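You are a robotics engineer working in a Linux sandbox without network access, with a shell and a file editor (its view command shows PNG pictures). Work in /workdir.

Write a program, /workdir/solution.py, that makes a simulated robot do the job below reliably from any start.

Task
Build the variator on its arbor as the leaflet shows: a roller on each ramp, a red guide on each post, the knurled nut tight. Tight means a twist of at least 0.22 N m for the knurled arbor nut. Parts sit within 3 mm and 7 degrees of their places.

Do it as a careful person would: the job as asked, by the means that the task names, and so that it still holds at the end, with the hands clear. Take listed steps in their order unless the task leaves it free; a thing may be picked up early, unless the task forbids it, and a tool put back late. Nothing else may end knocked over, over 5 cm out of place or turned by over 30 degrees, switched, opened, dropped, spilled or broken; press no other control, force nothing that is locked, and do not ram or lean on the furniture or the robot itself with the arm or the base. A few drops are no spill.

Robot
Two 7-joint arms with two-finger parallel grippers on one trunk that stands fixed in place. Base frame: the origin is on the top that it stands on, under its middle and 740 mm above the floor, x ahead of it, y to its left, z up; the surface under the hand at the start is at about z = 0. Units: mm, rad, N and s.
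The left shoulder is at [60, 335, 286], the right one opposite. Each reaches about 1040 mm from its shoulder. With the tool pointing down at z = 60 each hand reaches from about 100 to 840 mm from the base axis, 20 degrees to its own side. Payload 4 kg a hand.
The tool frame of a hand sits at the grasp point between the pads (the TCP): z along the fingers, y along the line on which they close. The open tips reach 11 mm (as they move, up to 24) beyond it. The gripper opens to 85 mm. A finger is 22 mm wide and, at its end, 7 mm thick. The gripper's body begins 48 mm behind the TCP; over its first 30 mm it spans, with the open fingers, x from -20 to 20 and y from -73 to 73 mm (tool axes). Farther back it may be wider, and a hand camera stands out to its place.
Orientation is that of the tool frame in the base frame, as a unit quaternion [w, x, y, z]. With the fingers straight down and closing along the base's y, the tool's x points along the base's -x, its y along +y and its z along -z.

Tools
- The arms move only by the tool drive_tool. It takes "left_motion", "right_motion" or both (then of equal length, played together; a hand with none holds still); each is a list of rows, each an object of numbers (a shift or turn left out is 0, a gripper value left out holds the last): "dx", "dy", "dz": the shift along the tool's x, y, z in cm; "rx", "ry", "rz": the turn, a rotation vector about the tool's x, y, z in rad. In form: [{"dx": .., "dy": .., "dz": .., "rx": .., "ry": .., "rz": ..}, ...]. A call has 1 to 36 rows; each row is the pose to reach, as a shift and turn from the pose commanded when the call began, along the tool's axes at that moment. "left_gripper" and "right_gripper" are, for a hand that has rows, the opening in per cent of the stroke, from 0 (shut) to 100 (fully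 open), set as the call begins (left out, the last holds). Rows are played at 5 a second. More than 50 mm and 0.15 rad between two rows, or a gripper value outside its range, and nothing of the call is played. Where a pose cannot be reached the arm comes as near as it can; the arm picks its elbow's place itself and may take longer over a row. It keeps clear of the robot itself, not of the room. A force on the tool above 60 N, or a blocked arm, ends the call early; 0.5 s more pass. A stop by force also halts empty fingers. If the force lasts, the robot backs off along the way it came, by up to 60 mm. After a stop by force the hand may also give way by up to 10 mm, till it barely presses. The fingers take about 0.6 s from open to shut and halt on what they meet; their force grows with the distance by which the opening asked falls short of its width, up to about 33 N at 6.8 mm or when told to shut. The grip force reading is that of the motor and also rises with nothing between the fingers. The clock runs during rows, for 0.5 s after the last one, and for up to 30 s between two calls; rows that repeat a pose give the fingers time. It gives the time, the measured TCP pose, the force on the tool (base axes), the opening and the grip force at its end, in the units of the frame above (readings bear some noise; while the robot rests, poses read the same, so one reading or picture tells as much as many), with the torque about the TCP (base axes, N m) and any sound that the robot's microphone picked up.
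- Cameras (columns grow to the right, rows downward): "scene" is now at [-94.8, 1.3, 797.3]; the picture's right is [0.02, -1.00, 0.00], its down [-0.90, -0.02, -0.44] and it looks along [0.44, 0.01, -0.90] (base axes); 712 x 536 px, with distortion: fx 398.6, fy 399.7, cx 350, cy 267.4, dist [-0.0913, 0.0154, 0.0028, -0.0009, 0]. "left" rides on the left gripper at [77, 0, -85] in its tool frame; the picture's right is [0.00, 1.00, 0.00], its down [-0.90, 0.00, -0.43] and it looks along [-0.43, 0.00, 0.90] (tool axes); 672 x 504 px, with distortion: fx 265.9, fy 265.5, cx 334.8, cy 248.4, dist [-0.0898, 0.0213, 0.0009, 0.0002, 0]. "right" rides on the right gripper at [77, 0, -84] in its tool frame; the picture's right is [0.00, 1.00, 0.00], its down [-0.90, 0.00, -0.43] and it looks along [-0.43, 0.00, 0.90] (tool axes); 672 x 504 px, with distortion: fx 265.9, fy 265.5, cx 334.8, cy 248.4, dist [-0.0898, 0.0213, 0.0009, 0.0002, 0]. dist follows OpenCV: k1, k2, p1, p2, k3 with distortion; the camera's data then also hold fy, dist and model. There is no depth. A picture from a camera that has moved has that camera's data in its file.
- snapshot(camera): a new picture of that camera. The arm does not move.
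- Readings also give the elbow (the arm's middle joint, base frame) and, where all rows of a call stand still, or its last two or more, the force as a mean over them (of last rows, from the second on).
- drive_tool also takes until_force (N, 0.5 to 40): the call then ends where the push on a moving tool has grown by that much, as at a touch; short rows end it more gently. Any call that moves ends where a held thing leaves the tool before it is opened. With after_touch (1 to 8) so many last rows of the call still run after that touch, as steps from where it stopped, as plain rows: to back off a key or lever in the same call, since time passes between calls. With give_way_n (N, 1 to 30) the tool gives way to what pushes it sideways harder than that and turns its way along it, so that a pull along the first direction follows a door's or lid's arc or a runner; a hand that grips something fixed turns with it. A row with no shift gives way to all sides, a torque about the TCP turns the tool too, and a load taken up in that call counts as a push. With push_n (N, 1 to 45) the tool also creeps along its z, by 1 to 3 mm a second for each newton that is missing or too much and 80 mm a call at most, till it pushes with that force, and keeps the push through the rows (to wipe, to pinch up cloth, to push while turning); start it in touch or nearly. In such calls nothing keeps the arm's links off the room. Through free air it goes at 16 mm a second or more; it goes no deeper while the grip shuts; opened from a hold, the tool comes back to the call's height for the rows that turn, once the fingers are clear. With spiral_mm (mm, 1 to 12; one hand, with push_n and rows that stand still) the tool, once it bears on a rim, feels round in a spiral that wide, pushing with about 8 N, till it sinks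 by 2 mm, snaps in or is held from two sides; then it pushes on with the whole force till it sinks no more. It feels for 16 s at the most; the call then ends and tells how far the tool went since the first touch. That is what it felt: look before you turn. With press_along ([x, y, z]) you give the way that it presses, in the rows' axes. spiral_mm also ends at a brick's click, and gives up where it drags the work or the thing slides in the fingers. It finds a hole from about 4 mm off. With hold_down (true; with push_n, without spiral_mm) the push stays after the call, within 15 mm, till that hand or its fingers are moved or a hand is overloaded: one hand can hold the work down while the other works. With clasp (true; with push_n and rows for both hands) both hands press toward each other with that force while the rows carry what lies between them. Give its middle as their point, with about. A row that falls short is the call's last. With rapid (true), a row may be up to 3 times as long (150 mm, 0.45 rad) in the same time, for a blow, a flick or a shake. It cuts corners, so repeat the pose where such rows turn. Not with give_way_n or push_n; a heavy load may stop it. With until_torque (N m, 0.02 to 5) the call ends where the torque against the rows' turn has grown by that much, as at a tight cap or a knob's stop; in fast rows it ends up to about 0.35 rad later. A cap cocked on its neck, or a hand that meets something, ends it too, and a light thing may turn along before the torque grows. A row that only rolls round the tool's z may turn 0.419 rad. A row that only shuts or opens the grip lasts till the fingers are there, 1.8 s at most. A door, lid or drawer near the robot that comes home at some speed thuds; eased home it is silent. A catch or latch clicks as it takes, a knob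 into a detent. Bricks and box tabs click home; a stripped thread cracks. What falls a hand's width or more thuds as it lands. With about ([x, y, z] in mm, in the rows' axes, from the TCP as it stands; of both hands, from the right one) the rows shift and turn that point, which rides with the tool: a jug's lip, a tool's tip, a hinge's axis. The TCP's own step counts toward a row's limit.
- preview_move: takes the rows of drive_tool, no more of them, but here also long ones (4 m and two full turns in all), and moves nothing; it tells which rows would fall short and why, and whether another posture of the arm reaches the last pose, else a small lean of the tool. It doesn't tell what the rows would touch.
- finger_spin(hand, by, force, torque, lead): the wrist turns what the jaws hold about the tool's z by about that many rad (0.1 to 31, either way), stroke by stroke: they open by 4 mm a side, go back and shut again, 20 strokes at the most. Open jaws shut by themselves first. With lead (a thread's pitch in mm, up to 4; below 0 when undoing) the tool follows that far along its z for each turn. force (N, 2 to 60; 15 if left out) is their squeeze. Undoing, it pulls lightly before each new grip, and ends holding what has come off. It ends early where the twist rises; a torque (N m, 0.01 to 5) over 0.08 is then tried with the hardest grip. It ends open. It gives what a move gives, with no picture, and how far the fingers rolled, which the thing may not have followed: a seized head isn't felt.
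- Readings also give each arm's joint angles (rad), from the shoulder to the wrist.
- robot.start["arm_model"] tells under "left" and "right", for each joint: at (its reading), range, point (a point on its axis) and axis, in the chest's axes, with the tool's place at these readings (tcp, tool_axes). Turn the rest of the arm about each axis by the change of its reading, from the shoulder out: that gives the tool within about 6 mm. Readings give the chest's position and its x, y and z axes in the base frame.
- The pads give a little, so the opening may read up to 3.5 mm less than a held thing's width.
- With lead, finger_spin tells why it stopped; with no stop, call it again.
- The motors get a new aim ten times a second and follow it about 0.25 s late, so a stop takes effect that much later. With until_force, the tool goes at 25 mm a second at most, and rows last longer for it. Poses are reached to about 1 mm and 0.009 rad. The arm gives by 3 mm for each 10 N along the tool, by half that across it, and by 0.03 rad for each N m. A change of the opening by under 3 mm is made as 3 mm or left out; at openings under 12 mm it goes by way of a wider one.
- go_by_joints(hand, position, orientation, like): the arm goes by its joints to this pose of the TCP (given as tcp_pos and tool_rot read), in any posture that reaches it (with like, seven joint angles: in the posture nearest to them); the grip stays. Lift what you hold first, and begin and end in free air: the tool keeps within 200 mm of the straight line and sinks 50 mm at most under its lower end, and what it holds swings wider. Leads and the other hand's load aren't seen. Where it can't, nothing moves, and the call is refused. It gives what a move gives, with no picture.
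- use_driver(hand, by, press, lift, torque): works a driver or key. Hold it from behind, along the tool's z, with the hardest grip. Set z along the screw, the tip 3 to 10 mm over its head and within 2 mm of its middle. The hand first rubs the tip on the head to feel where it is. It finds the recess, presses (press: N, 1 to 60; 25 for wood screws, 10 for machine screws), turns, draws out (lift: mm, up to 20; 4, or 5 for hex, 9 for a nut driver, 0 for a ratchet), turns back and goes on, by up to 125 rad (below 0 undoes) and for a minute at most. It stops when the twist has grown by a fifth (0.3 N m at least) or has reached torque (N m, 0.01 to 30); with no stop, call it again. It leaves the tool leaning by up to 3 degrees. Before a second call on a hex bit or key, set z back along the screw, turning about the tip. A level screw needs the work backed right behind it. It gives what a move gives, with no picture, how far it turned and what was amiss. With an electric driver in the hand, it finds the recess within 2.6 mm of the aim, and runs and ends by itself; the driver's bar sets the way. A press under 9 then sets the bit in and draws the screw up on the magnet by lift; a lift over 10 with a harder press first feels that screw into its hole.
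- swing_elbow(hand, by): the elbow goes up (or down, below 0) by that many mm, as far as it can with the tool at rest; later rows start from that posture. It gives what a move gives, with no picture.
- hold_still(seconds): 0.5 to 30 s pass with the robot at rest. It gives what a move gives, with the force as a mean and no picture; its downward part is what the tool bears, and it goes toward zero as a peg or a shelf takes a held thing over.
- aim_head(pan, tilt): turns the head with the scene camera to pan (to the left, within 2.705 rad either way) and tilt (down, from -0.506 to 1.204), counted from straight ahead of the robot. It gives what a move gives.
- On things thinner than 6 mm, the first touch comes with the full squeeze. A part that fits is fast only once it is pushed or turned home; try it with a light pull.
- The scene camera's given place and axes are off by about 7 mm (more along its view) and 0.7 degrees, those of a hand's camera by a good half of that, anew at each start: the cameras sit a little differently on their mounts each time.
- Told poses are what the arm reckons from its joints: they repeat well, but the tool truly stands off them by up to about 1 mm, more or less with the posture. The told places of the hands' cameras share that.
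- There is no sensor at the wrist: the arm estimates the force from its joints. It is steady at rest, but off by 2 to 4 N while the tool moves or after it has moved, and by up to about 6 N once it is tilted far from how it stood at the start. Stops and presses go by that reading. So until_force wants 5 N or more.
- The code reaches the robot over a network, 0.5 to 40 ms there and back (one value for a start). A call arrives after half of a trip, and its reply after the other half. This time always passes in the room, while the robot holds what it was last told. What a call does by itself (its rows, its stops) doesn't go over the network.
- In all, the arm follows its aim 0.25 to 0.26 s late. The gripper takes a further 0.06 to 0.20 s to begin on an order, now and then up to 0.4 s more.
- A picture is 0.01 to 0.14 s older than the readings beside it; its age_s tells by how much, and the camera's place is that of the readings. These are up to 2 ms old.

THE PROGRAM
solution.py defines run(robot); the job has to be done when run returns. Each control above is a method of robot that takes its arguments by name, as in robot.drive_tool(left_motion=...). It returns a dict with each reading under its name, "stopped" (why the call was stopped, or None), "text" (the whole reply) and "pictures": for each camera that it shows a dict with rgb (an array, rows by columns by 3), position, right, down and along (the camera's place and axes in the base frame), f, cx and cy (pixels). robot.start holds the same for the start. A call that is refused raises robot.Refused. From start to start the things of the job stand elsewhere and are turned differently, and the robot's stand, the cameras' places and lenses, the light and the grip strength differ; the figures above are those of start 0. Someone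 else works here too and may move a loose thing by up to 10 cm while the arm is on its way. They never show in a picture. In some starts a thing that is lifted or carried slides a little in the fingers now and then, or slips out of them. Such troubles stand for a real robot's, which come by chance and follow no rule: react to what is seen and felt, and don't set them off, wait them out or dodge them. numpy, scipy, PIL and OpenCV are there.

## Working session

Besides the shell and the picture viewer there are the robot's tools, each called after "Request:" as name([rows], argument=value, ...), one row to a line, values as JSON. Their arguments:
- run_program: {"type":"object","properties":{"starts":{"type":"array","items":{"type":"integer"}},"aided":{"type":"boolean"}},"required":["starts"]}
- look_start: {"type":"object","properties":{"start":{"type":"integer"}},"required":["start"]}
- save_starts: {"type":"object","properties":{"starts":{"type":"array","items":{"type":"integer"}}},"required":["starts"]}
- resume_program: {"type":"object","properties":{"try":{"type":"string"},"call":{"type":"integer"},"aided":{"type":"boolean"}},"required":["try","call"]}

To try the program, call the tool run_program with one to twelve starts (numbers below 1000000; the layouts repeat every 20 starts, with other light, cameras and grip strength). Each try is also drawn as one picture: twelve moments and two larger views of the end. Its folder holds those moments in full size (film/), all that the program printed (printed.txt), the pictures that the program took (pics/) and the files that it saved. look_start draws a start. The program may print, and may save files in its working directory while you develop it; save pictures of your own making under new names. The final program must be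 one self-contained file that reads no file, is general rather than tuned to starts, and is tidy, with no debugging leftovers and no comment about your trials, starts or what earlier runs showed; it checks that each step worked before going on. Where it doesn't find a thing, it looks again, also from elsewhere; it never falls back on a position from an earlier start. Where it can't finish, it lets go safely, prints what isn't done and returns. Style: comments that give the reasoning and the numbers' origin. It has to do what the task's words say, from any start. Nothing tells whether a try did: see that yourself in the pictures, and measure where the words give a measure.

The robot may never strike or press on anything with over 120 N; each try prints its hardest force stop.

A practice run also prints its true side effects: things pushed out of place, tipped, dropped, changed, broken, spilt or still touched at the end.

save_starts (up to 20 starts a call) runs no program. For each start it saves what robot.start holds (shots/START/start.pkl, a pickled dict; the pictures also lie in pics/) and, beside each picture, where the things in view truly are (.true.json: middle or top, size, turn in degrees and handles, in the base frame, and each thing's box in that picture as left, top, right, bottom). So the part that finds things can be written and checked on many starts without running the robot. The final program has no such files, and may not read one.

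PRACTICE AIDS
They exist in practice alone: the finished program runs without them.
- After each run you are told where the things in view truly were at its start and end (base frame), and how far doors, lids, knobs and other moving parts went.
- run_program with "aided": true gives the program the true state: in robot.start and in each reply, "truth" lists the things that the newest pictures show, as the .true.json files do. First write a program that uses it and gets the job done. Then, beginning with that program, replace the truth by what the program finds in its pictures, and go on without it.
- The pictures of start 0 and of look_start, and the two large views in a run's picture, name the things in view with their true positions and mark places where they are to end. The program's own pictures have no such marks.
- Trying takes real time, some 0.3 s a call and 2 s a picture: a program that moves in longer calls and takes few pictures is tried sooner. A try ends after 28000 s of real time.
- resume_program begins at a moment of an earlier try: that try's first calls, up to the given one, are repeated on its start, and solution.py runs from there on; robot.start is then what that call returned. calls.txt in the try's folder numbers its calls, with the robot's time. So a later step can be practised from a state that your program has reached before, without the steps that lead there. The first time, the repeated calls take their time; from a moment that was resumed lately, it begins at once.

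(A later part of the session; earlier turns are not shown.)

```bash
cd /workdir; cat -n src/60_finding.py
```

```text
     1	
     2	
     3	# ---------------------------------------------------------------- finding parts
     4	
     5	PEG = 8.0       # some parts are laid out on pegs this high
     6	SEEN = 0.27     # true parts match by 0.35 to 0.8, other things by under 0.2
     7	
     8	
     9	def right_colour(kind, T, views, others):
    10	    """Whether a part of this kind at this pose has its colour in the views, and no other."""
    11	    core, values = apply(T, 0.6 * kind.cloud), [np.zeros((1, 2))]
    12	    for view in views:
    13	        pixels = view.project(core[view.sees(core, others)])[None]
    14	        if pixels.size:
    15	            values.append(np.stack([sample(view.colour(name), pixels)[0] for name in ("red", "yellow")], 1))
    16	    red, yellow = np.vstack(values).mean(0)
    17	    # Bare brass mirrors its surroundings, so the spacer does not look yellow from every side.
    18	    return (red > 0.4) == (kind is GUIDE) and (kind is SPACER or (yellow > 0.4) == (kind is ROLLER))
    19	
    20	
    21	def identify(bench, part, poses, views, reach, rise):
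    22	    """The best pose of a part in the views, near one of poses: up to reach beside, rise above or below.
    23	
    24	    Gives (match, pose)."""
    25	    kind, others = part.kind, bench.solids(part)
    26	    spot = poses[0][:3, 3]
    27	    pixel = min(np.linalg.norm(view.eye - spot) / view.focal[0] for view in views)      # in mm
    28	    step = max(2 * pixel, reach / 8)
    29	    offsets = grid(steps(reach, step), steps(reach, step), steps(rise, 1.5 * step))
    30	    around = spot + grid(*[steps(1, 0.5)] * 3) * (kind.radius + reach)
    31	    blocking = [(shape, T) for shape, T in others if any(
    32	        shape.hides(apply(inverse(T), around), apply(inverse(T), view.eye), 5).any() for view in views)]
    33	    best = 0.0, None
    34	    for _, T in search(kind.shape, poses, offsets, views, round(0.6 * step / pixel, 1), blocking)[:6]:
    35	        T = search(kind.shape, [T], grid(*[steps(step, step / 2)] * 3), views, 0.8, blocking)[0][1]
    36	        T = fit(kind.shape, T, views, (2, 2, 2, 0.1, 0.1, 0.1), 3.0, blocking)
    37	        score = match(kind.shape, T, views, blocking)
    38	        # A part seldom leans, so it is taken to lie flat unless that fits clearly worse.
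    39	        up = min((T[:3, :3] @ rest[2, :3] for rest in kind.rests), key=slant)
    40	        if kind.round and slant(T[:3, 2]) > 2.5:
    41	            up = -T[:3, 2]
    42	        elif kind.round and abs(T[2, 2]) < 0.3:
    43	            up = unit(UP - T[:3, 2] * T[2, 2])
    44	        if slant(up) < 0.3:
    45	            flat = pose(T[:3, 3], pose(turn=unit(np.cross(up, UP)) * slant(up))[:3, :3] @ T[:3, :3])
    46	            flat = fit(kind.shape, flat, views, (2, 2, 2, 0, 0, 0.1), 2.0, blocking)
    47	            # What it lies on, the floor or a peg, gives its height better than the pictures do.
    48	            gap = apply(flat, kind.cloud)[:, 2].min() - bench.floor(flat[None, :3, 3])[0]
    49	            for rest in (0, PEG):
    50	                if abs(gap - rest) < 1.8:
    51	                    flat = fit(kind.shape, shift(z=rest - gap) @ flat, views, (2, 2, 0, 0, 0, 0.1), 2.0, blocking)
    52	            flat_score = match(kind.shape, flat, views, blocking)
    53	            if flat_score > (0.95 if slant(up) > 0.12 else 0.8) * score:
    54	                score, T = max(score, flat_score) + 0.01, flat
    55	        # It can neither sink into other things nor float higher than a peg. What shows under a seat
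    56	        # is the part below: the pulley's rim and hub look much like the plate's.
    57	        sunk = apart(T, bench.arbor) < 10 and T[2, 3] < STACK.get(kind, 0) - 3
    58	        if (score > best[0] and not sunk and -2.5 < bench.room(apply(T, kind.cloud), bench.floors + others) < PEG + 2.5
    59	                and right_colour(kind, T, views, blocking)):
    60	            best = score, kind.tidy(T)
    61	    return best
    62	
    63	
    64	def seen_beside(bench, shape, T, view):
    65	    """The level shift by which a view shows the arbor or the pulley off its known pose.
    66	
    67	    Between arms and postures that is up to 3 mm, as far as from one rim to the next; hence the search."""
    68	    others, near = [thing for thing in bench.solids() if thing[0] not in (shape, CLEATS)], steps(4.5, 0.75)
    69	    close, searched = (fit(shape, S, [view], (1, 1, 0, 0, 0, 0.01), 3, others)
    70	                       for S in (T, search(shape, [T], grid(near, near, [0]), [view], 0.8, others)[0][1]))
    71	    # The two edges of a bevel fit about equally well, so only a clear gain counts.
    72	    gain = match(shape, searched, [view], others) - match(shape, close, [view], others)
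    73	    return pose(((searched if gain > 0.08 else close) - T)[:3, 3])
    74	
    75	
    76	def track_stack(bench, views, newcomer=None):
    77	    """Measure the fitted pulley and plate anew: they turn freely, and take other parts along."""
    78	    if not bench.of(PULLEY)[0].fitted:
    79	        return
    80	    stacked = [part for part in bench.parts if part.fitted or part is newcomer]
    81	    riders = [part for part in stacked if part.kind in (PULLEY, ROLLER, PLATE, GUIDE)]
    82	    # A post's edges alone can be mixed up with those of its notch, so all riders are first turned as one.
    83	    turns = steps(0.3, 0.01)
    84	    about = [bench.arbor @ spin(z=turn) @ inverse(bench.arbor) for turn in turns]
    85	    votes = np.zeros(len(turns))
    86	    for part, view in product(riders, views):
    87	        points, _, normals = visible_edges(part.kind.shape, part.pose, view, bench.solids(part))
    88	        pixels = view.project(np.array([apply(T, points) for T in about]))
    89	        # Only edges that a turn carries across themselves have a say; the rims do not.
    90	        telling = np.abs((unit(pixels[len(turns) // 2 + 1] - pixels[len(turns) // 2]) * normals).sum(1)) > 0.5
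    91	        if telling.any():
    92	            votes += agreement(view, pixels[:, telling], normals[telling], 0.8).sum(1)
    93	    votes *= 1 - np.abs(turns)          # in doubt, the smaller turn
    94	    moved = about[votes.argmax()]
    95	    _log('  turn %.1f' % np.degrees(turns[votes.argmax()]))  #DEV
    96	    for part in riders:
    97	        part.pose = moved @ part.pose
    98	    for kind, carried in ((PULLEY, (BOSS, PULLEY, ROLLER)), (PLATE, (PLATE, GUIDE))):
    99	        part = bench.of(kind)[0]
   100	        if part.fitted:
   101	            T = fit(kind.shape, part.pose, views, (0.5, 0.5, 0, 0, 0, 0.02), 2.5, bench.solids(part))
   102	            _log('  ' + kind.name, T[:3, 3] - part.pose[:3, 3], '%.1f -> %.1f deg' % (np.degrees(heading(part.pose[:3, 0])), np.degrees(heading(T[:3, 0]))), _truth(kind, T))  #DEV
   103	            moved = T @ inverse(part.pose)
   104	            for other in stacked:
   105	                if other.kind in carried:
   106	                    other.pose = moved @ other.pose
   107	
   108	
   109	class Survey:
   110	    """Views from above, laid together as maps of the bench: of clutter, of red and of yellow."""
   111	
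   112	    CELL = 3.0
   113	
   114	    def __init__(self, bench, views):
   115	        self.bench, self.views = bench, views
   116	        self.screens = bench.screens + [(part.kind.shape, part.pose) for part in bench.parts if part.fitted]
   117	        xs, ys = np.arange(0, 800, self.CELL), steps(720, self.CELL)
   118	        self.ground = grid(xs, ys, [0]).reshape(len(xs), len(ys), 3)
   119	        self.ground[..., 2] = bench.floor(self.ground)
   120	        points = self.ground + 10 * UP                  # about the height of a small part's middle
   121	        self.maps = {name: np.zeros(points.shape[:2]) for name in (None, "red", "yellow")}
   122	        weights, self.cover = np.full(points.shape[:2], 1e-3), np.zeros(points.shape[:2])
   123	        for view in views:
   124	            pixels, distance = view.project(points), np.linalg.norm(points - view.eye, axis=2)
   125	            seen = view.within(pixels) & (distance < 620)
   126	            seen[seen] = view.sees(points[seen], self.screens)
   127	            seen = cv2.erode(seen.astype(np.uint8), np.ones((3, 3)))
   128	            # Near views count most: they are sharper and look down more steeply.
   129	            weight = seen * (300 / distance) ** 4
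   130	            weights += weight
   131	            self.cover += seen
   132	            for name, total in self.maps.items():
   133	                total += weight * sample(view.colour(name) if name else view.clutter(), pixels)
   134	        for total in self.maps.values():
   135	            total /= weights
   136	
   137	    def likely_spots(self, part, spacing):
   138	        """Where the maps hint at this part, apart from the known ones; the likeliest first."""
   139	        kind = part.kind
   140	        level = cv2.GaussianBlur(self.maps[kind.colour], (0, 0), 0.45 * kind.radius / self.CELL)
   141	        # Peaks count most, but their flanks too: beside the label or the arbor a part makes no peak of its own.
   142	        merit = level * (1 + 2 * (level == maximum_filter(level, 5)))
   143	        merit *= (level > (0.15 if kind.count > 1 else 0.07)) & (self.cover >= 2)
   144	
   145	        def rule_out(point, radius):
   146	            merit[np.linalg.norm(self.ground[..., :2] - point[:2], axis=2) < radius] = 0
   147	
   148	        for other in self.bench.parts:
   149	            if other is not part and other.pose is not None and (not other.fitted or other.kind is kind):
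   150	                rule_out(other.pose[:3, 3], other.kind.radius)
   151	        while merit.any():
   152	            spot = self.ground[np.unravel_index(merit.argmax(), merit.shape)].copy()
   153	            rule_out(spot, spacing)
   154	            yield spot
   155	
   156	    def sightings(self, part):
   157	        """Where the views may show this part: (match, pose), best first."""
   158	        kind, bench, found = part.kind, self.bench, []
   159	        wanted = sum(other is part or other.pose is None for other in bench.of(kind))
   160	        reach = 9 if kind.colour else max(18, 0.6 * kind.radius)
   161	        for tried, spot in enumerate(self.likely_spots(part, 1.2 * reach)):
   162	            # The search ends early once enough plain matches have stood up to some rivals.
   163	            plain = sum(score > 1.3 * SEEN for score, _ in found) >= wanted
   164	            if tried >= (50 if not plain else 3 if kind.radius > 30 else 10):
   165	                break
   166	            around = spot + grid(steps(12, 12), steps(12, 12), [12])
   167	            views = [view for view in self.views if view.sees(around, self.screens).mean() > 0.7]
   168	            views = sorted(views, key=lambda view: np.linalg.norm(view.eye - spot))[:4]
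   169	            if len(views) >= 2:
   170	                # At the board's edge it may lie on the table or the board; on that, also on a peg.
   171	                spot[2] = 10 if spot[2] < 20 else spot[2] + 5
   172	                poses = [kind.lying(turn, spot) for turn in kind.turns(kind.round and not kind.colour)]
   173	                score, T = identify(bench, part, poses, views, reach, 11)
   174	                if score > 0.6 * SEEN:
   175	                    # Neighbouring spots may lead to the same thing; its best match counts.
   176	                    rivals = [result for result in found if apart(T, result[1]) < 8]
   177	                    found = [result for result in found if apart(T, result[1]) >= 8]
   178	                    found.append(max(rivals + [(score, T)], key=lambda result: result[0]))
   179	        return sorted(found, key=lambda result: -result[0])
   180	
   181	    @cached_property
   182	    def bare_spots(self):
   183	        """Level places on the table or the board where nothing was seen, at least 55 mm apart."""
   184	        size = np.ones((23, 23))                        # 69 mm: a small part and the fingers round it
   185	        x, y, height = self.ground.transpose(2, 0, 1)
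   186	        bare = (cv2.dilate(height, size) == cv2.erode(height, size)) & (height < 20) & (self.cover >= 2)
   187	        # Well inside the table's edges, also if someone should shift the part from there.
   188	        bare &= (x > 100) & (x < self.bench.leaflet[0, 3]) & (np.abs(y) < 520)
   189	        clutter = np.where(bare, cv2.dilate(self.maps[None], size), 1)[::3, ::3].ravel()
   190	        chosen = []
   191	        for spot in self.ground[::3, ::3].reshape(-1, 3)[np.argsort(clutter)[:(clutter < 0.16).sum()]]:
   192	            if not chosen or np.linalg.norm(chosen - spot, axis=1).min() > 55:
   193	                chosen.append(spot)
   194	        return chosen
   195	
   196	
   197	# The views from above: bearing from an arm's foot (toward its own side), distance, and lean of the tool.
   198	# The camera looks back toward the robot; leaning makes it look straight down, and so farther out.
   199	SURVEY_ROUNDS = [[(-1.2, 300, 0), (-0.72, 430, 0), (-0.35, 300, 0), (0.05, 430, 0), (0.55, 320, 0)],
   200	                 [(-1.3, 390, 0), (-0.95, 500, -0.3), (-0.55, 350, 0), (-0.25, 470, -0.4), (0.15, 320, 0),
   201	                  (0.35, 480, -0.4), (1.0, 380, 0)]]
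   202	
   203	
   204	class Finder:
   205	    """Looks for parts: first where they are thought to be, then round there, then everywhere."""
   206	
   207	    def __init__(self, bench):
   208	        self.bench = bench
   209	        self.survey = None
   210	        self.rounds = 0
   211	
   212	    def overview(self, arm):
   213	        views = []
   214	        for bearing, distance, lean in SURVEY_ROUNDS[self.rounds % 2]:
   215	            point = apply(pose(arm.shoulder * (1, 1, 0), (0, 0, arm.side * bearing)), (distance, 0, 220))
   216	            try:
   217	                self.bench.travel(arm, arm.facing(point, lean=(0, lean)), 85)
   218	            except Miss:
   219	                continue
   220	            views.append(arm.look())
   221	        return views
   222	
   223	    def take_stock(self, views):
   224	        """Find all loose parts anew. The plainest kinds go first, and so rule out their places."""
   225	        self.survey, self.rounds = Survey(self.bench, views), self.rounds + 1
   226	        for part in self.bench.parts:
   227	            part.pose = part.pose if part.fitted else None
   228	        for kind in (PULLEY, PLATE, GUIDE, SPACER, ROLLER, WASHER, NUT, BOSS):
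   229	            missing = [part for part in self.bench.of(kind) if not part.fitted]
   230	            for score, T in self.survey.sightings(missing[0]) if missing else ():
   231	                known = [part.pose for part in self.bench.of(kind) if part.pose is not None]
   232	                if missing and score > SEEN * (0.6 if kind is GUIDE else 1) and all(apart(T, other) > kind.radius for other in known):
   233	                    missing.pop().pose = T
   234	
   235	    def close_ups(self, point, part, scale=1.0):
   236	        """Three views of a point from different sides, by whichever arm gets there best."""
   237	        bench, options = self.bench, []
   238	        around, solids = point + grid(*[steps(8, 8)] * 2, [4]), bench.solids(part)
   239	        for arm, roll, lean, far in product(bench.arms, steps(2.1, 0.7), ((0, 0), (0, 0.35), (0, 0.7), (0, -0.3)),
   240	                                            (65, 95, 130)):
   241	            T = arm.facing(point, roll, lean)
   242	            poses = np.array([T @ shift(-x, -y * scale, -far * scale) for x, y in ((25, 55), (75, 0), (25, -55))])
   243	            cost = (arm.strain(poses).max() + (arm is not bench.active) + far / 40 + 1.5 * abs(lean[1])
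   244	                    + 0.15 * abs(roll - arm.posture[5]) + min(arm.strain(T[None])[0], 1.5))
   245	            if cost < np.inf:
   246	                options.append((cost, arm, poses))
   247	        rated = []
   248	        for cost, arm, poses in sorted(options, key=lambda option: option[0]):
   249	            if len(rated) < 12 and all(bench.freedom(arm, T, 85) > 14 for T in poses):
   250	                hidden = np.mean([np.any([shape.hides(apply(inverse(S), around), apply(inverse(S) @ T, CAMERA), -1)
   251	                                          for shape, S in solids], axis=0) for T in poses])
   252	                rated.append((cost + 4 * hidden, arm, poses))
   253	        for _, arm, poses in sorted(rated, key=lambda option: option[0])[:4]:
   254	            views = []
   255	            try:
   256	                for T in sorted((poses, poses[::-1]), key=lambda order: apart(order[0], arm.aim))[0]:
   257	                    bench.travel(arm, T, 85)
   258	                    views.append(arm.look())
   259	                return views
   260	            except Miss:
   261	                continue
   262	        raise Miss(f"no view of the {part.kind.name}")
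   263	
   264	    def recheck(self, views):
   265	        """Rollers and guides lie loose in their seats; one that the views miss there has to be looked for."""
   266	        bench = self.bench
   267	        for part in bench.of(GUIDE if bench.of(PLATE)[0].fitted else ROLLER):
   268	            others = bench.solids(part)
   269	            if part.fitted and sum(len(visible_edges(part.kind.shape, part.pose, view, others)[0]) for view in views) > 120:
   270	                T = fit(part.kind.shape, part.pose, views, (0.7, 0.7, 0.7, 0.02, 0.02, 0.02), 3, others)
   271	                _log('     re %.2f' % match(part.kind.shape, T, views, others), (T - part.pose)[:3, 3])  #DEV
   272	                part.fitted = match(part.kind.shape, T, views, others) > SEEN
   273	
   274	    def confirm(self, part, *guesses):
   275	        """Look closely for a part near some poses; note where it is, and tell whether it was there."""
   276	        bench, kind = self.bench, part.kind
   277	        views = self.close_ups(np.mean([apply(T, kind.middle) for T in guesses], axis=0), part)
   278	        at_arbor = apart(guesses[0], bench.arbor) < 60
   279	        if at_arbor:
   280	            # Half a millimetre of error between steep views makes two in height, so each is set true to the arbor.
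   281	            for view in views:
   282	                view.pose = inverse(seen_beside(bench, ARBOR, bench.arbor, view)) @ view.pose
   283	            track_stack(bench, views, part if part.pose is guesses[0] else None)
   284	        best = SEEN * (1.6 if kind.plain else 1), None
   285	        for thorough, T in product((False, True), guesses):
   286	            poses = [T] + [pose(apply(T, kind.middle)) @ turn @ pose(-kind.middle) for turn in kind.turns(thorough)]
   287	            found = identify(bench, part, poses, views, 14 if thorough else 6, 8 if thorough else 4)
   288	            best = max(best, found, key=lambda result: result[0])
   289	            # A fair match that is much as expected needs no search through all turns.
   290	            if best[0] > 1.6 * SEEN and differ(nearest_twin(kind, best[1], T), best[1])[1] < 0.2:
   291	                break
   292	        part.pose = best[1]
   293	        part.match = best[0]  #DEV
   294	        if at_arbor and part.pose is not None:
   295	            self.recheck(views)
   296	        return part.pose is not None
   297	
   298	    def on_shaft(self, part):
   299	        """A ring that falls over the arbor may slide down to its seat, or hang on the way."""
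   300	        kind = part.kind
   301	        if kind not in STACK:
   302	            return False
   303	        seat, foot = STACK[kind], kind.cloud[:, 2].min()
   304	        heights = np.arange(seat, max(SHOULDER - foot, seat + 8) + 8, 15)
   305	        return self.confirm(part, *(self.bench.arbor @ shift(z=height) for height in heights))
   306	
   307	    def locate(self, part):
   308	        """Make sure of a part's pose, wherever it has got to."""
   309	        last = part.pose
   310	        if last is not None:
   311	            if self.confirm(part, last) or (apart(last, self.bench.arbor) < 70 and self.on_shaft(part)):
   312	                return
   313	            print(f"The {part.kind.name} is not where it was; looking round there.")
   314	            nearby = Survey(self.bench, self.close_ups(last[:3, 3], part, 2.2))
   315	            if any(self.confirm(part, T) for _, T in nearby.sightings(part)[:2]):
   316	                return
   317	        print(f"Looking for the {part.kind.name} all over the bench.")
   318	        arms = sorted(self.bench.arms, key=lambda arm: arm is not self.bench.active)
   319	        self.take_stock([view for arm in arms for view in self.overview(arm)])
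   320	        part.pose = None
   321	        if not (any(self.confirm(part, T) for _, T in self.survey.sightings(part)[:4]) or self.on_shaft(part)):
   322	            raise Miss(f"the {part.kind.name} was not found")
```

```bash
cd /workdir; cat -n src/70_planning.py
```

```text
     1	
     2	
     3	# ---------------------------------------------------------------- planning
     4	
     5	# What a part can catch on as it comes down: the pocket's walls, the post, or else the shaft's top.
     6	CATCH = {ROLLER: STACK[PULLEY] + 19.1, GUIDE: STACK[PULLEY] + 41}
     7	STEEPEST = 1.06     # lean of the tool, 60 degrees: beyond it the finger links meet the table
     8	PICK_PLAY = 7       # the jaws open this much wider than a part to come down round it
     9	SHOVE = 14          # the fingers' way when they push a part: about its own width
    10	GRAZE = 0.7         # the tips may bear on the floor by this much; the arm gives 0.3 mm for each N
    11	
    12	
    13	def nearest_twin(kind, T, seat):
    14	    """Of all the turns in which a part fills the seat alike, the one nearest to the pose T."""
    15	    if kind.round:
    16	        axis = seat[:3, 2] * (1 if seat[:3, 2] @ T[:3, 2] >= 0 else -1)
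    17	        turn = unit(np.cross(T[:3, 2], axis)) * np.arccos(min(1.0, T[:3, 2] @ axis))
    18	        return pose(seat[:3, 3], pose(turn=turn)[:3, :3] @ T[:3, :3])
    19	    return min(seat @ kind.twins, key=lambda S: differ(S, T)[1])
    20	
    21	
    22	def seats(bench, kind):
    23	    """The places where parts of this kind belong."""
    24	    pulley, plate = bench.of(PULLEY)[0].pose, bench.of(PLATE)[0].pose
    25	    if kind is ROLLER:
    26	        # It comes to rest at the foot of its ramp, 25 mm from the axis; the fingers need 1.5 mm more.
    27	        return [pulley @ pocket @ shift(26.5, 0, 20.3) @ spin(x=PI / 2) for pocket in SIXTHS]
    28	    if kind is GUIDE:
    29	        # Its slot has to take the post and its foot the plate's notch, so it goes midway between them.
    30	        midway = blend(pulley @ shift(z=33), nearest_twin(PLATE, pulley, plate), 0.5)
    31	        return [midway @ post @ shift(38.4, 0, 3.5) for post in THIRDS]
    32	    turn = heading((pulley if kind is PLATE else bench.arbor)[:3, 0])
    33	    return [pose(bench.arbor[:3, 3] + STACK[kind] * UP, (0, 0, turn))]
    34	
    35	
    36	def free_seats(bench, kind):
    37	    taken = [part.pose for part in bench.of(kind) if part.fitted]
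    38	    return [seat for seat in seats(bench, kind) if all(apart(seat, T) > 8 for T in taken)]
    39	
    40	
    41	def on_axis(grip):
    42	    """Whether a hold has the part's middle on the tool's axis, as it must be for the wrist to spin it."""
    43	    return np.hypot(*inverse(grip)[:2, 3]) < 1.5
    44	
    45	
    46	def way_out(tool):
    47	    """The most upward way along which open pads slide off a part."""
    48	    return unit(UP - tool[:3, 1] * tool[2, 1])
    49	
    50	
    51	class Station:
    52	    """Where a part is gripped or let go: for each hold, the costs of the part's likeliest poses there.
    53	
    54	    Reach and lean are rated for all at once; the slow test for clearance is made only of the favourites."""
    55	
    56	    CHOICE = 60         # poses that are kept for each hold
    57	
    58	    def __init__(self, bench, arm, part, holds, usable, poses, costs, lean, play, drop=0.0):
    59	        self.bench, self.arm, self.part, self.holds, self.poses = bench, arm, part, holds, np.array(poses)
    60	        self.play, self.drop = play, drop       # how much wider the jaws open; how high it may be let go
    61	        self.usual = 0.6 + 0.2 * drop           # stands for the cost of clearance until that is tested
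    62	        self.rises = {}
    63	        self.places = np.zeros((len(holds), self.CHOICE), int)
    64	        self.costs = np.full(self.places.shape, np.inf)
    65	        floors, ups = bench.floor(self.poses[:, :3, 3]), self.poses[:, 2, :3]
    66	        for hold in np.flatnonzero(usable):
    67	            grip, width, _ = holds[hold]
    68	            leans, slopes = slant(-(ups @ grip[:3, :3])), np.abs(ups @ grip[:3, 1])
    69	            places = np.flatnonzero((leans <= lean) & (slopes < 0.5))
    70	            lowest = (ups[places] @ apply(grip, hand_corners(width)).T).min(1) + self.poses[places, 2, 3]
    71	            places = places[lowest + drop + GRAZE > floors[places]]
    72	            if len(places):
    73	                rated = (costs + 2 * leans + 2.5 * leans ** 4 + 3 * slopes)[places]
    74	                rated += arm.strain(self.poses[places] @ grip)
    75	                best = np.argsort(rated)[:self.CHOICE]
    76	                self.places[hold, :len(best)], self.costs[hold, :len(best)] = places[best], rated[best] + self.usual
    77	        self.least = self.costs.min(1)
    78	
    79	    def clearance(self, T, grip, width):
    80	        """The cost of bringing the hand here: infinite if it would touch anything."""
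    81	        bench, tool = self.bench, T @ grip
    82	        others, shut = bench.solids(self.part), apply(tool, hand_points(round(width)))
    83	        barred = sum(np.less(differ(tool, S), (70, 0.4)).all() for S in self.arm.barred)
    84	        if (barred > 1 or bench.room(shut, bench.floors, 1) < -GRAZE or bench.room(shut, others, 1) < 0.4
    85	                or bench.room(apply(tool, WRIST_POINTS), others, 13) < 13):
    86	            return np.inf
    87	        opened = apply(tool, hand_points(round(width + self.play)))
    88	        swept = np.vstack([opened + rise * way_out(tool) for rise in (0, 8, 22)])
    89	        # Beside the board the fingers have to pass its edge, which is known to a millimetre or so.
    90	        room = min(bench.room(swept, others, 6), bench.room(swept[swept[:, 2] < BOARD_TOP - 1], bench.floors[1:2], 7) - 1)
    91	        if room < 0.4 or bench.room(swept, [(self.part.kind.shape, T)], 1) < 0.4:
    92	            return np.inf
    93	        # The robot stops an arm some 15 to 30 mm short of its own body.
    94	        aloof = bench.room(apply(tool, hand_points(85)), bench.body, 32)
    95	        snags = sum(apart(tool, snag) < 12 and abs(tool[:3, 1] @ snag[:3, 1]) > 0.9 for snag in bench.snags)
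    96	        return 0.15 * (6 - room) + 0.3 * (32 - aloof) + 3 * snags + 8 * barred
    97	
    98	    def settle(self, hold):
    99	        """Test the favourite for a hold. Gives (the part's pose, its rise) if that was tested before."""
   100	        which = hold, self.costs[hold].argmin()
   101	        T, (grip, width, _) = self.poses[self.places[which]], self.holds[hold]
   102	        if which in self.rises:
   103	            return T, self.rises[which]
   104	        best = np.inf, 0.0
   105	        for rise in np.arange(self.drop, -0.1, -0.75):
   106	            cost = self.clearance(shift(z=rise) @ T, grip, width) + 0.25 * rise
   107	            if cost >= best[0]:
   108	                break
   109	            best = cost, rise
   110	        self.costs[which] += best[0] - self.usual
   111	        self.rises[which], self.least[hold] = best[1], self.costs[hold].min()
   112	        return None
   113	
   114	
   115	def cheapest(choices):
   116	    """The best of (arm, costs of the holds, stations): (cost, arm, hold, stations, their results), or None."""
   117	    while True:
   118	        totals = [costs + sum(station.least for station in stations) for _, costs, stations in choices]
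   119	        best = int(np.argmin([total.min() for total in totals]))
   120	        hold, (arm, _, stations) = int(totals[best].argmin()), choices[best]
   121	        if totals[best][hold] == np.inf:
   122	            return None
   123	        results = []
   124	        for station in stations:
   125	            results.append(station.settle(hold))
   126	            if results[-1] is None:
   127	                break
   128	        else:
   129	            return totals[best][hold], arm, hold, stations, results
   130	
   131	
   132	def reach_for(bench, part, holds, lean, play):
   133	    """The best way to get at a part that stays where it is: (arm, grip, width)."""
   134	    costs, everyone = np.array([cost for _, _, cost in holds]), np.ones(len(holds), bool)
   135	    poses = part.pose @ (part.kind.twins if play else np.eye(4)[None])
   136	    best = cheapest([(arm, costs, [Station(bench, arm, part, holds, everyone, poses,
   137	                                           0.6 * (arm is not bench.active), lean, play)]) for arm in bench.arms])
   138	    if best is None:
   139	        raise Miss(f"no way was found to get at the {part.kind.name}")
   140	    _, arm, hold, _, [(T, _)] = best
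   141	    return arm, inverse(part.pose) @ T @ holds[hold][0], holds[hold][1]
   142	
   143	
   144	def shoves(bench, part):
   145	    """Holds with shut jaws beside a part's top, from where they can push it toward more room."""
   146	    cloud, others, holds = apply(part.pose, part.kind.cloud), bench.solids(part), []
   147	    for turn in yaws(8):
   148	        way = turn[:3, 0]
   149	        cost = sum(10 - bench.room(cloud + 2 * UP + share * SHOVE * way, bench.floors[1:] + others, 10)
   150	                   for share in (0.5, 1)) / 5 + sum(4 * (way @ tried > 0.9) for tried in part.shoved)
   151	        for roll, lean, depth in product(yaws(4), (0, -0.5, 0.5), (7, 3.5, 2)):
   152	            tips = np.r_[part.pose[:2, 3], cloud[:, 2].max() - depth + 11 * np.sin(abs(lean))]
   153	            tool = pose(tips) @ turn @ roll @ spin(y=lean) @ OUTWARD @ shift(z=-fingertip(0))
   154	            while fingers(0).gap(apply(inverse(tool), cloud)).min() < 2.5:
   155	                tool = pose(-1.5 * way) @ tool
   156	            if bench.room(apply(pose(SHOVE * way) @ tool, hand_points(0)), others, 1) > 0:
   157	                holds.append((inverse(part.pose) @ tool, 0, cost + 3 / depth))
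   158	    if not holds:
   159	        raise Miss(f"the {part.kind.name} cannot be pushed anywhere")
   160	    return holds
   161	
   162	
   163	def ease_of_regrip(bench, kind, turn, spot):
   164	    """The cost of taking a part up again that is set down so, with the arm that suits it."""
   165	    lean = slant(turn[:3, 2]) / 2 * (kind is not ROLLER)
   166	    if not 0.3 < lean < 1.25:       # upright, or upside down and so two moves from it
   167	        return min(arm.strain(arm.facing(spot + 30 * UP)[None])[0] for arm in bench.arms)
   168	    # To be stood up it is gripped from half way toward its top, with the camera on the low side.
   169	    tool = pose(spot + 12 * UP, (0, 0, heading(turn[:3, 2]))) @ spin(y=lean) @ OUTWARD @ shift(z=-24)
   170	    cost = min(arm.strain(tool[None])[0] for arm in bench.arms)
   171	    clear = cost < np.inf and bench.room(apply(tool, hand_points(24)), bench.floors + bench.solids(), 4) > 3
   172	    return cost if clear else np.inf
   173	
   174	
   175	def goals(bench, part, spots):
   176	    """Where a part may be put, the best sorts first: (least cost, poses, their costs, lean, play, drop)."""
   177	    kind = part.kind
   178	    # The nut is spun by the wrist, so the tool has to stand along the shaft. Between the posts and the
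   179	    # other rollers there is room only for upright fingers that open by a millimetre each.
   180	    lean, play = {ROLLER: (0.12, 2), NUT: (0.12, 8)}.get(kind, (0.55, 6))
   181	    shifts = (0, -1, 1) if kind is ROLLER else (0,)         # a roller finds the foot of its ramp by itself
   182	    poses = [seat @ shift(x) @ kind.twins for seat in free_seats(bench, kind) for x in shifts]
   183	    yield 0.0, np.vstack(poses), 0.0, lean, play, kind.drop
   184	
   185	    def like(turn):
   186	        if kind.round:
   187	            return abs(abs(part.pose[2, 2]) - abs(turn[2, 2])) < 0.1
   188	        return part.pose[2, :3] @ turn[2, :3] > 0.95
   189	
   190	    ready = kind.rests[0]
   191	    again = 3 * like(ready) + 20 * (like(ready) and part.staged > 0)
   192	    # Let go at a tilt of 15 degrees, well short of toppling, a part rocks back onto its foot.
   193	    tipped = [spin(y=a) for a in (0.26, -0.26)] + [spin(x=a) for a in (0.26, -0.26)] * (not kind.round)
   194	    sorts = [(2.0 + again, [ready]), (6.0 + again, [T @ ready for T in tipped] * (not like(ready))),
   195	             (14.0, [turn for turn in kind.rests[1:] if not like(turn)] * (not like(ready) and not kind.round)),
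   196	             (26.0, [turn for turn in kind.rests[1:] if like(turn)])]
   197	    for least, rests in sorted(sorts, key=lambda sort: sort[0]):
   198	        poses, costs = [], []
   199	        for rest, yaw in product(rests, yaws(16)):
   200	            lying = kind.lying(yaw @ rest, (0, 0, 0)) @ (kind.twins if kind is ROLLER else kind.twins[::24])
   201	            for spot in spots:
   202	                way = apart(part.pose, pose(spot)) + apart(pose(spot), bench.arbor)
   203	                cost = ease_of_regrip(bench, kind, yaw @ rest, spot) + way / 700
   204	                if cost < 4:
   205	                    poses.extend(pose(spot) @ lying)
   206	                    costs.extend([least + cost] * len(lying))
   207	        if poses:
   208	            yield least, poses, np.array(costs), STEEPEST, PICK_PLAY, 0.75
   209	
   210	
   211	class Stuck(Miss):
   212	    """No hold and goal go together: the fingers lack room, or the part sits badly in them."""
   213	
   214	
   215	class Plan:
   216	    """How a part is moved once: to its seat, or to a bare spot where it can be gripped better."""
   217	
   218	    def __init__(self, bench, part, spots, holder=None):
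   219	        """With a holder, that arm has the part already and only its goal is chosen."""
   220	        kind = part.kind
   221	        holds = [(holder.grip, holder.span, 0.0)] if holder else kind.holds
   222	        costs, everyone = np.array([cost for _, _, cost in holds]), np.ones(len(holds), bool)
   223	        picks = {holder: []} if holder else {
   224	            arm: [Station(bench, arm, part, holds, everyone, part.pose @ kind.twins,
   225	                          0.6 * (arm is not bench.active), STEEPEST, PICK_PLAY)] for arm in bench.arms}
   226	        best, choices = None, []
   227	        for least, *goal in goals(bench, part, spots):
   228	            if best and best[0] < least + 2:
   229	                break
   230	            for arm, pick in picks.items():
   231	                usable = np.isfinite(pick[0].least) if pick else everyone
   232	                if kind is NUT and least == 0:
   233	                    usable = usable & [on_axis(grip) for grip, _, _ in holds]
   234	                choices.append((arm, costs, pick + [Station(bench, arm, part, holds, usable, *goal)]))
   235	            best = cheapest(choices)
   236	            if best and best[0] < 4:
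   237	                break
   238	        if best is None:
   239	            raise Stuck(f"no way was found to move the {kind.name}")
   240	        self.cost, self.arm, hold, stations, results = best
   241	        grip, self.span, _ = holds[hold]
   242	        self.grip = grip if holder else inverse(part.pose) @ results[0][0] @ grip
   243	        goal, self.rise = results[-1]
   244	        self.goal = goal @ grip @ inverse(self.grip)
   245	        self.play = stations[-1].play
   246	        self.seating = apart(self.goal, bench.arbor) < 50
   247	        self.catch = CATCH.get(kind, SHAFT_TOP) - apply(self.goal, kind.cloud)[:, 2].min() - self.rise
```

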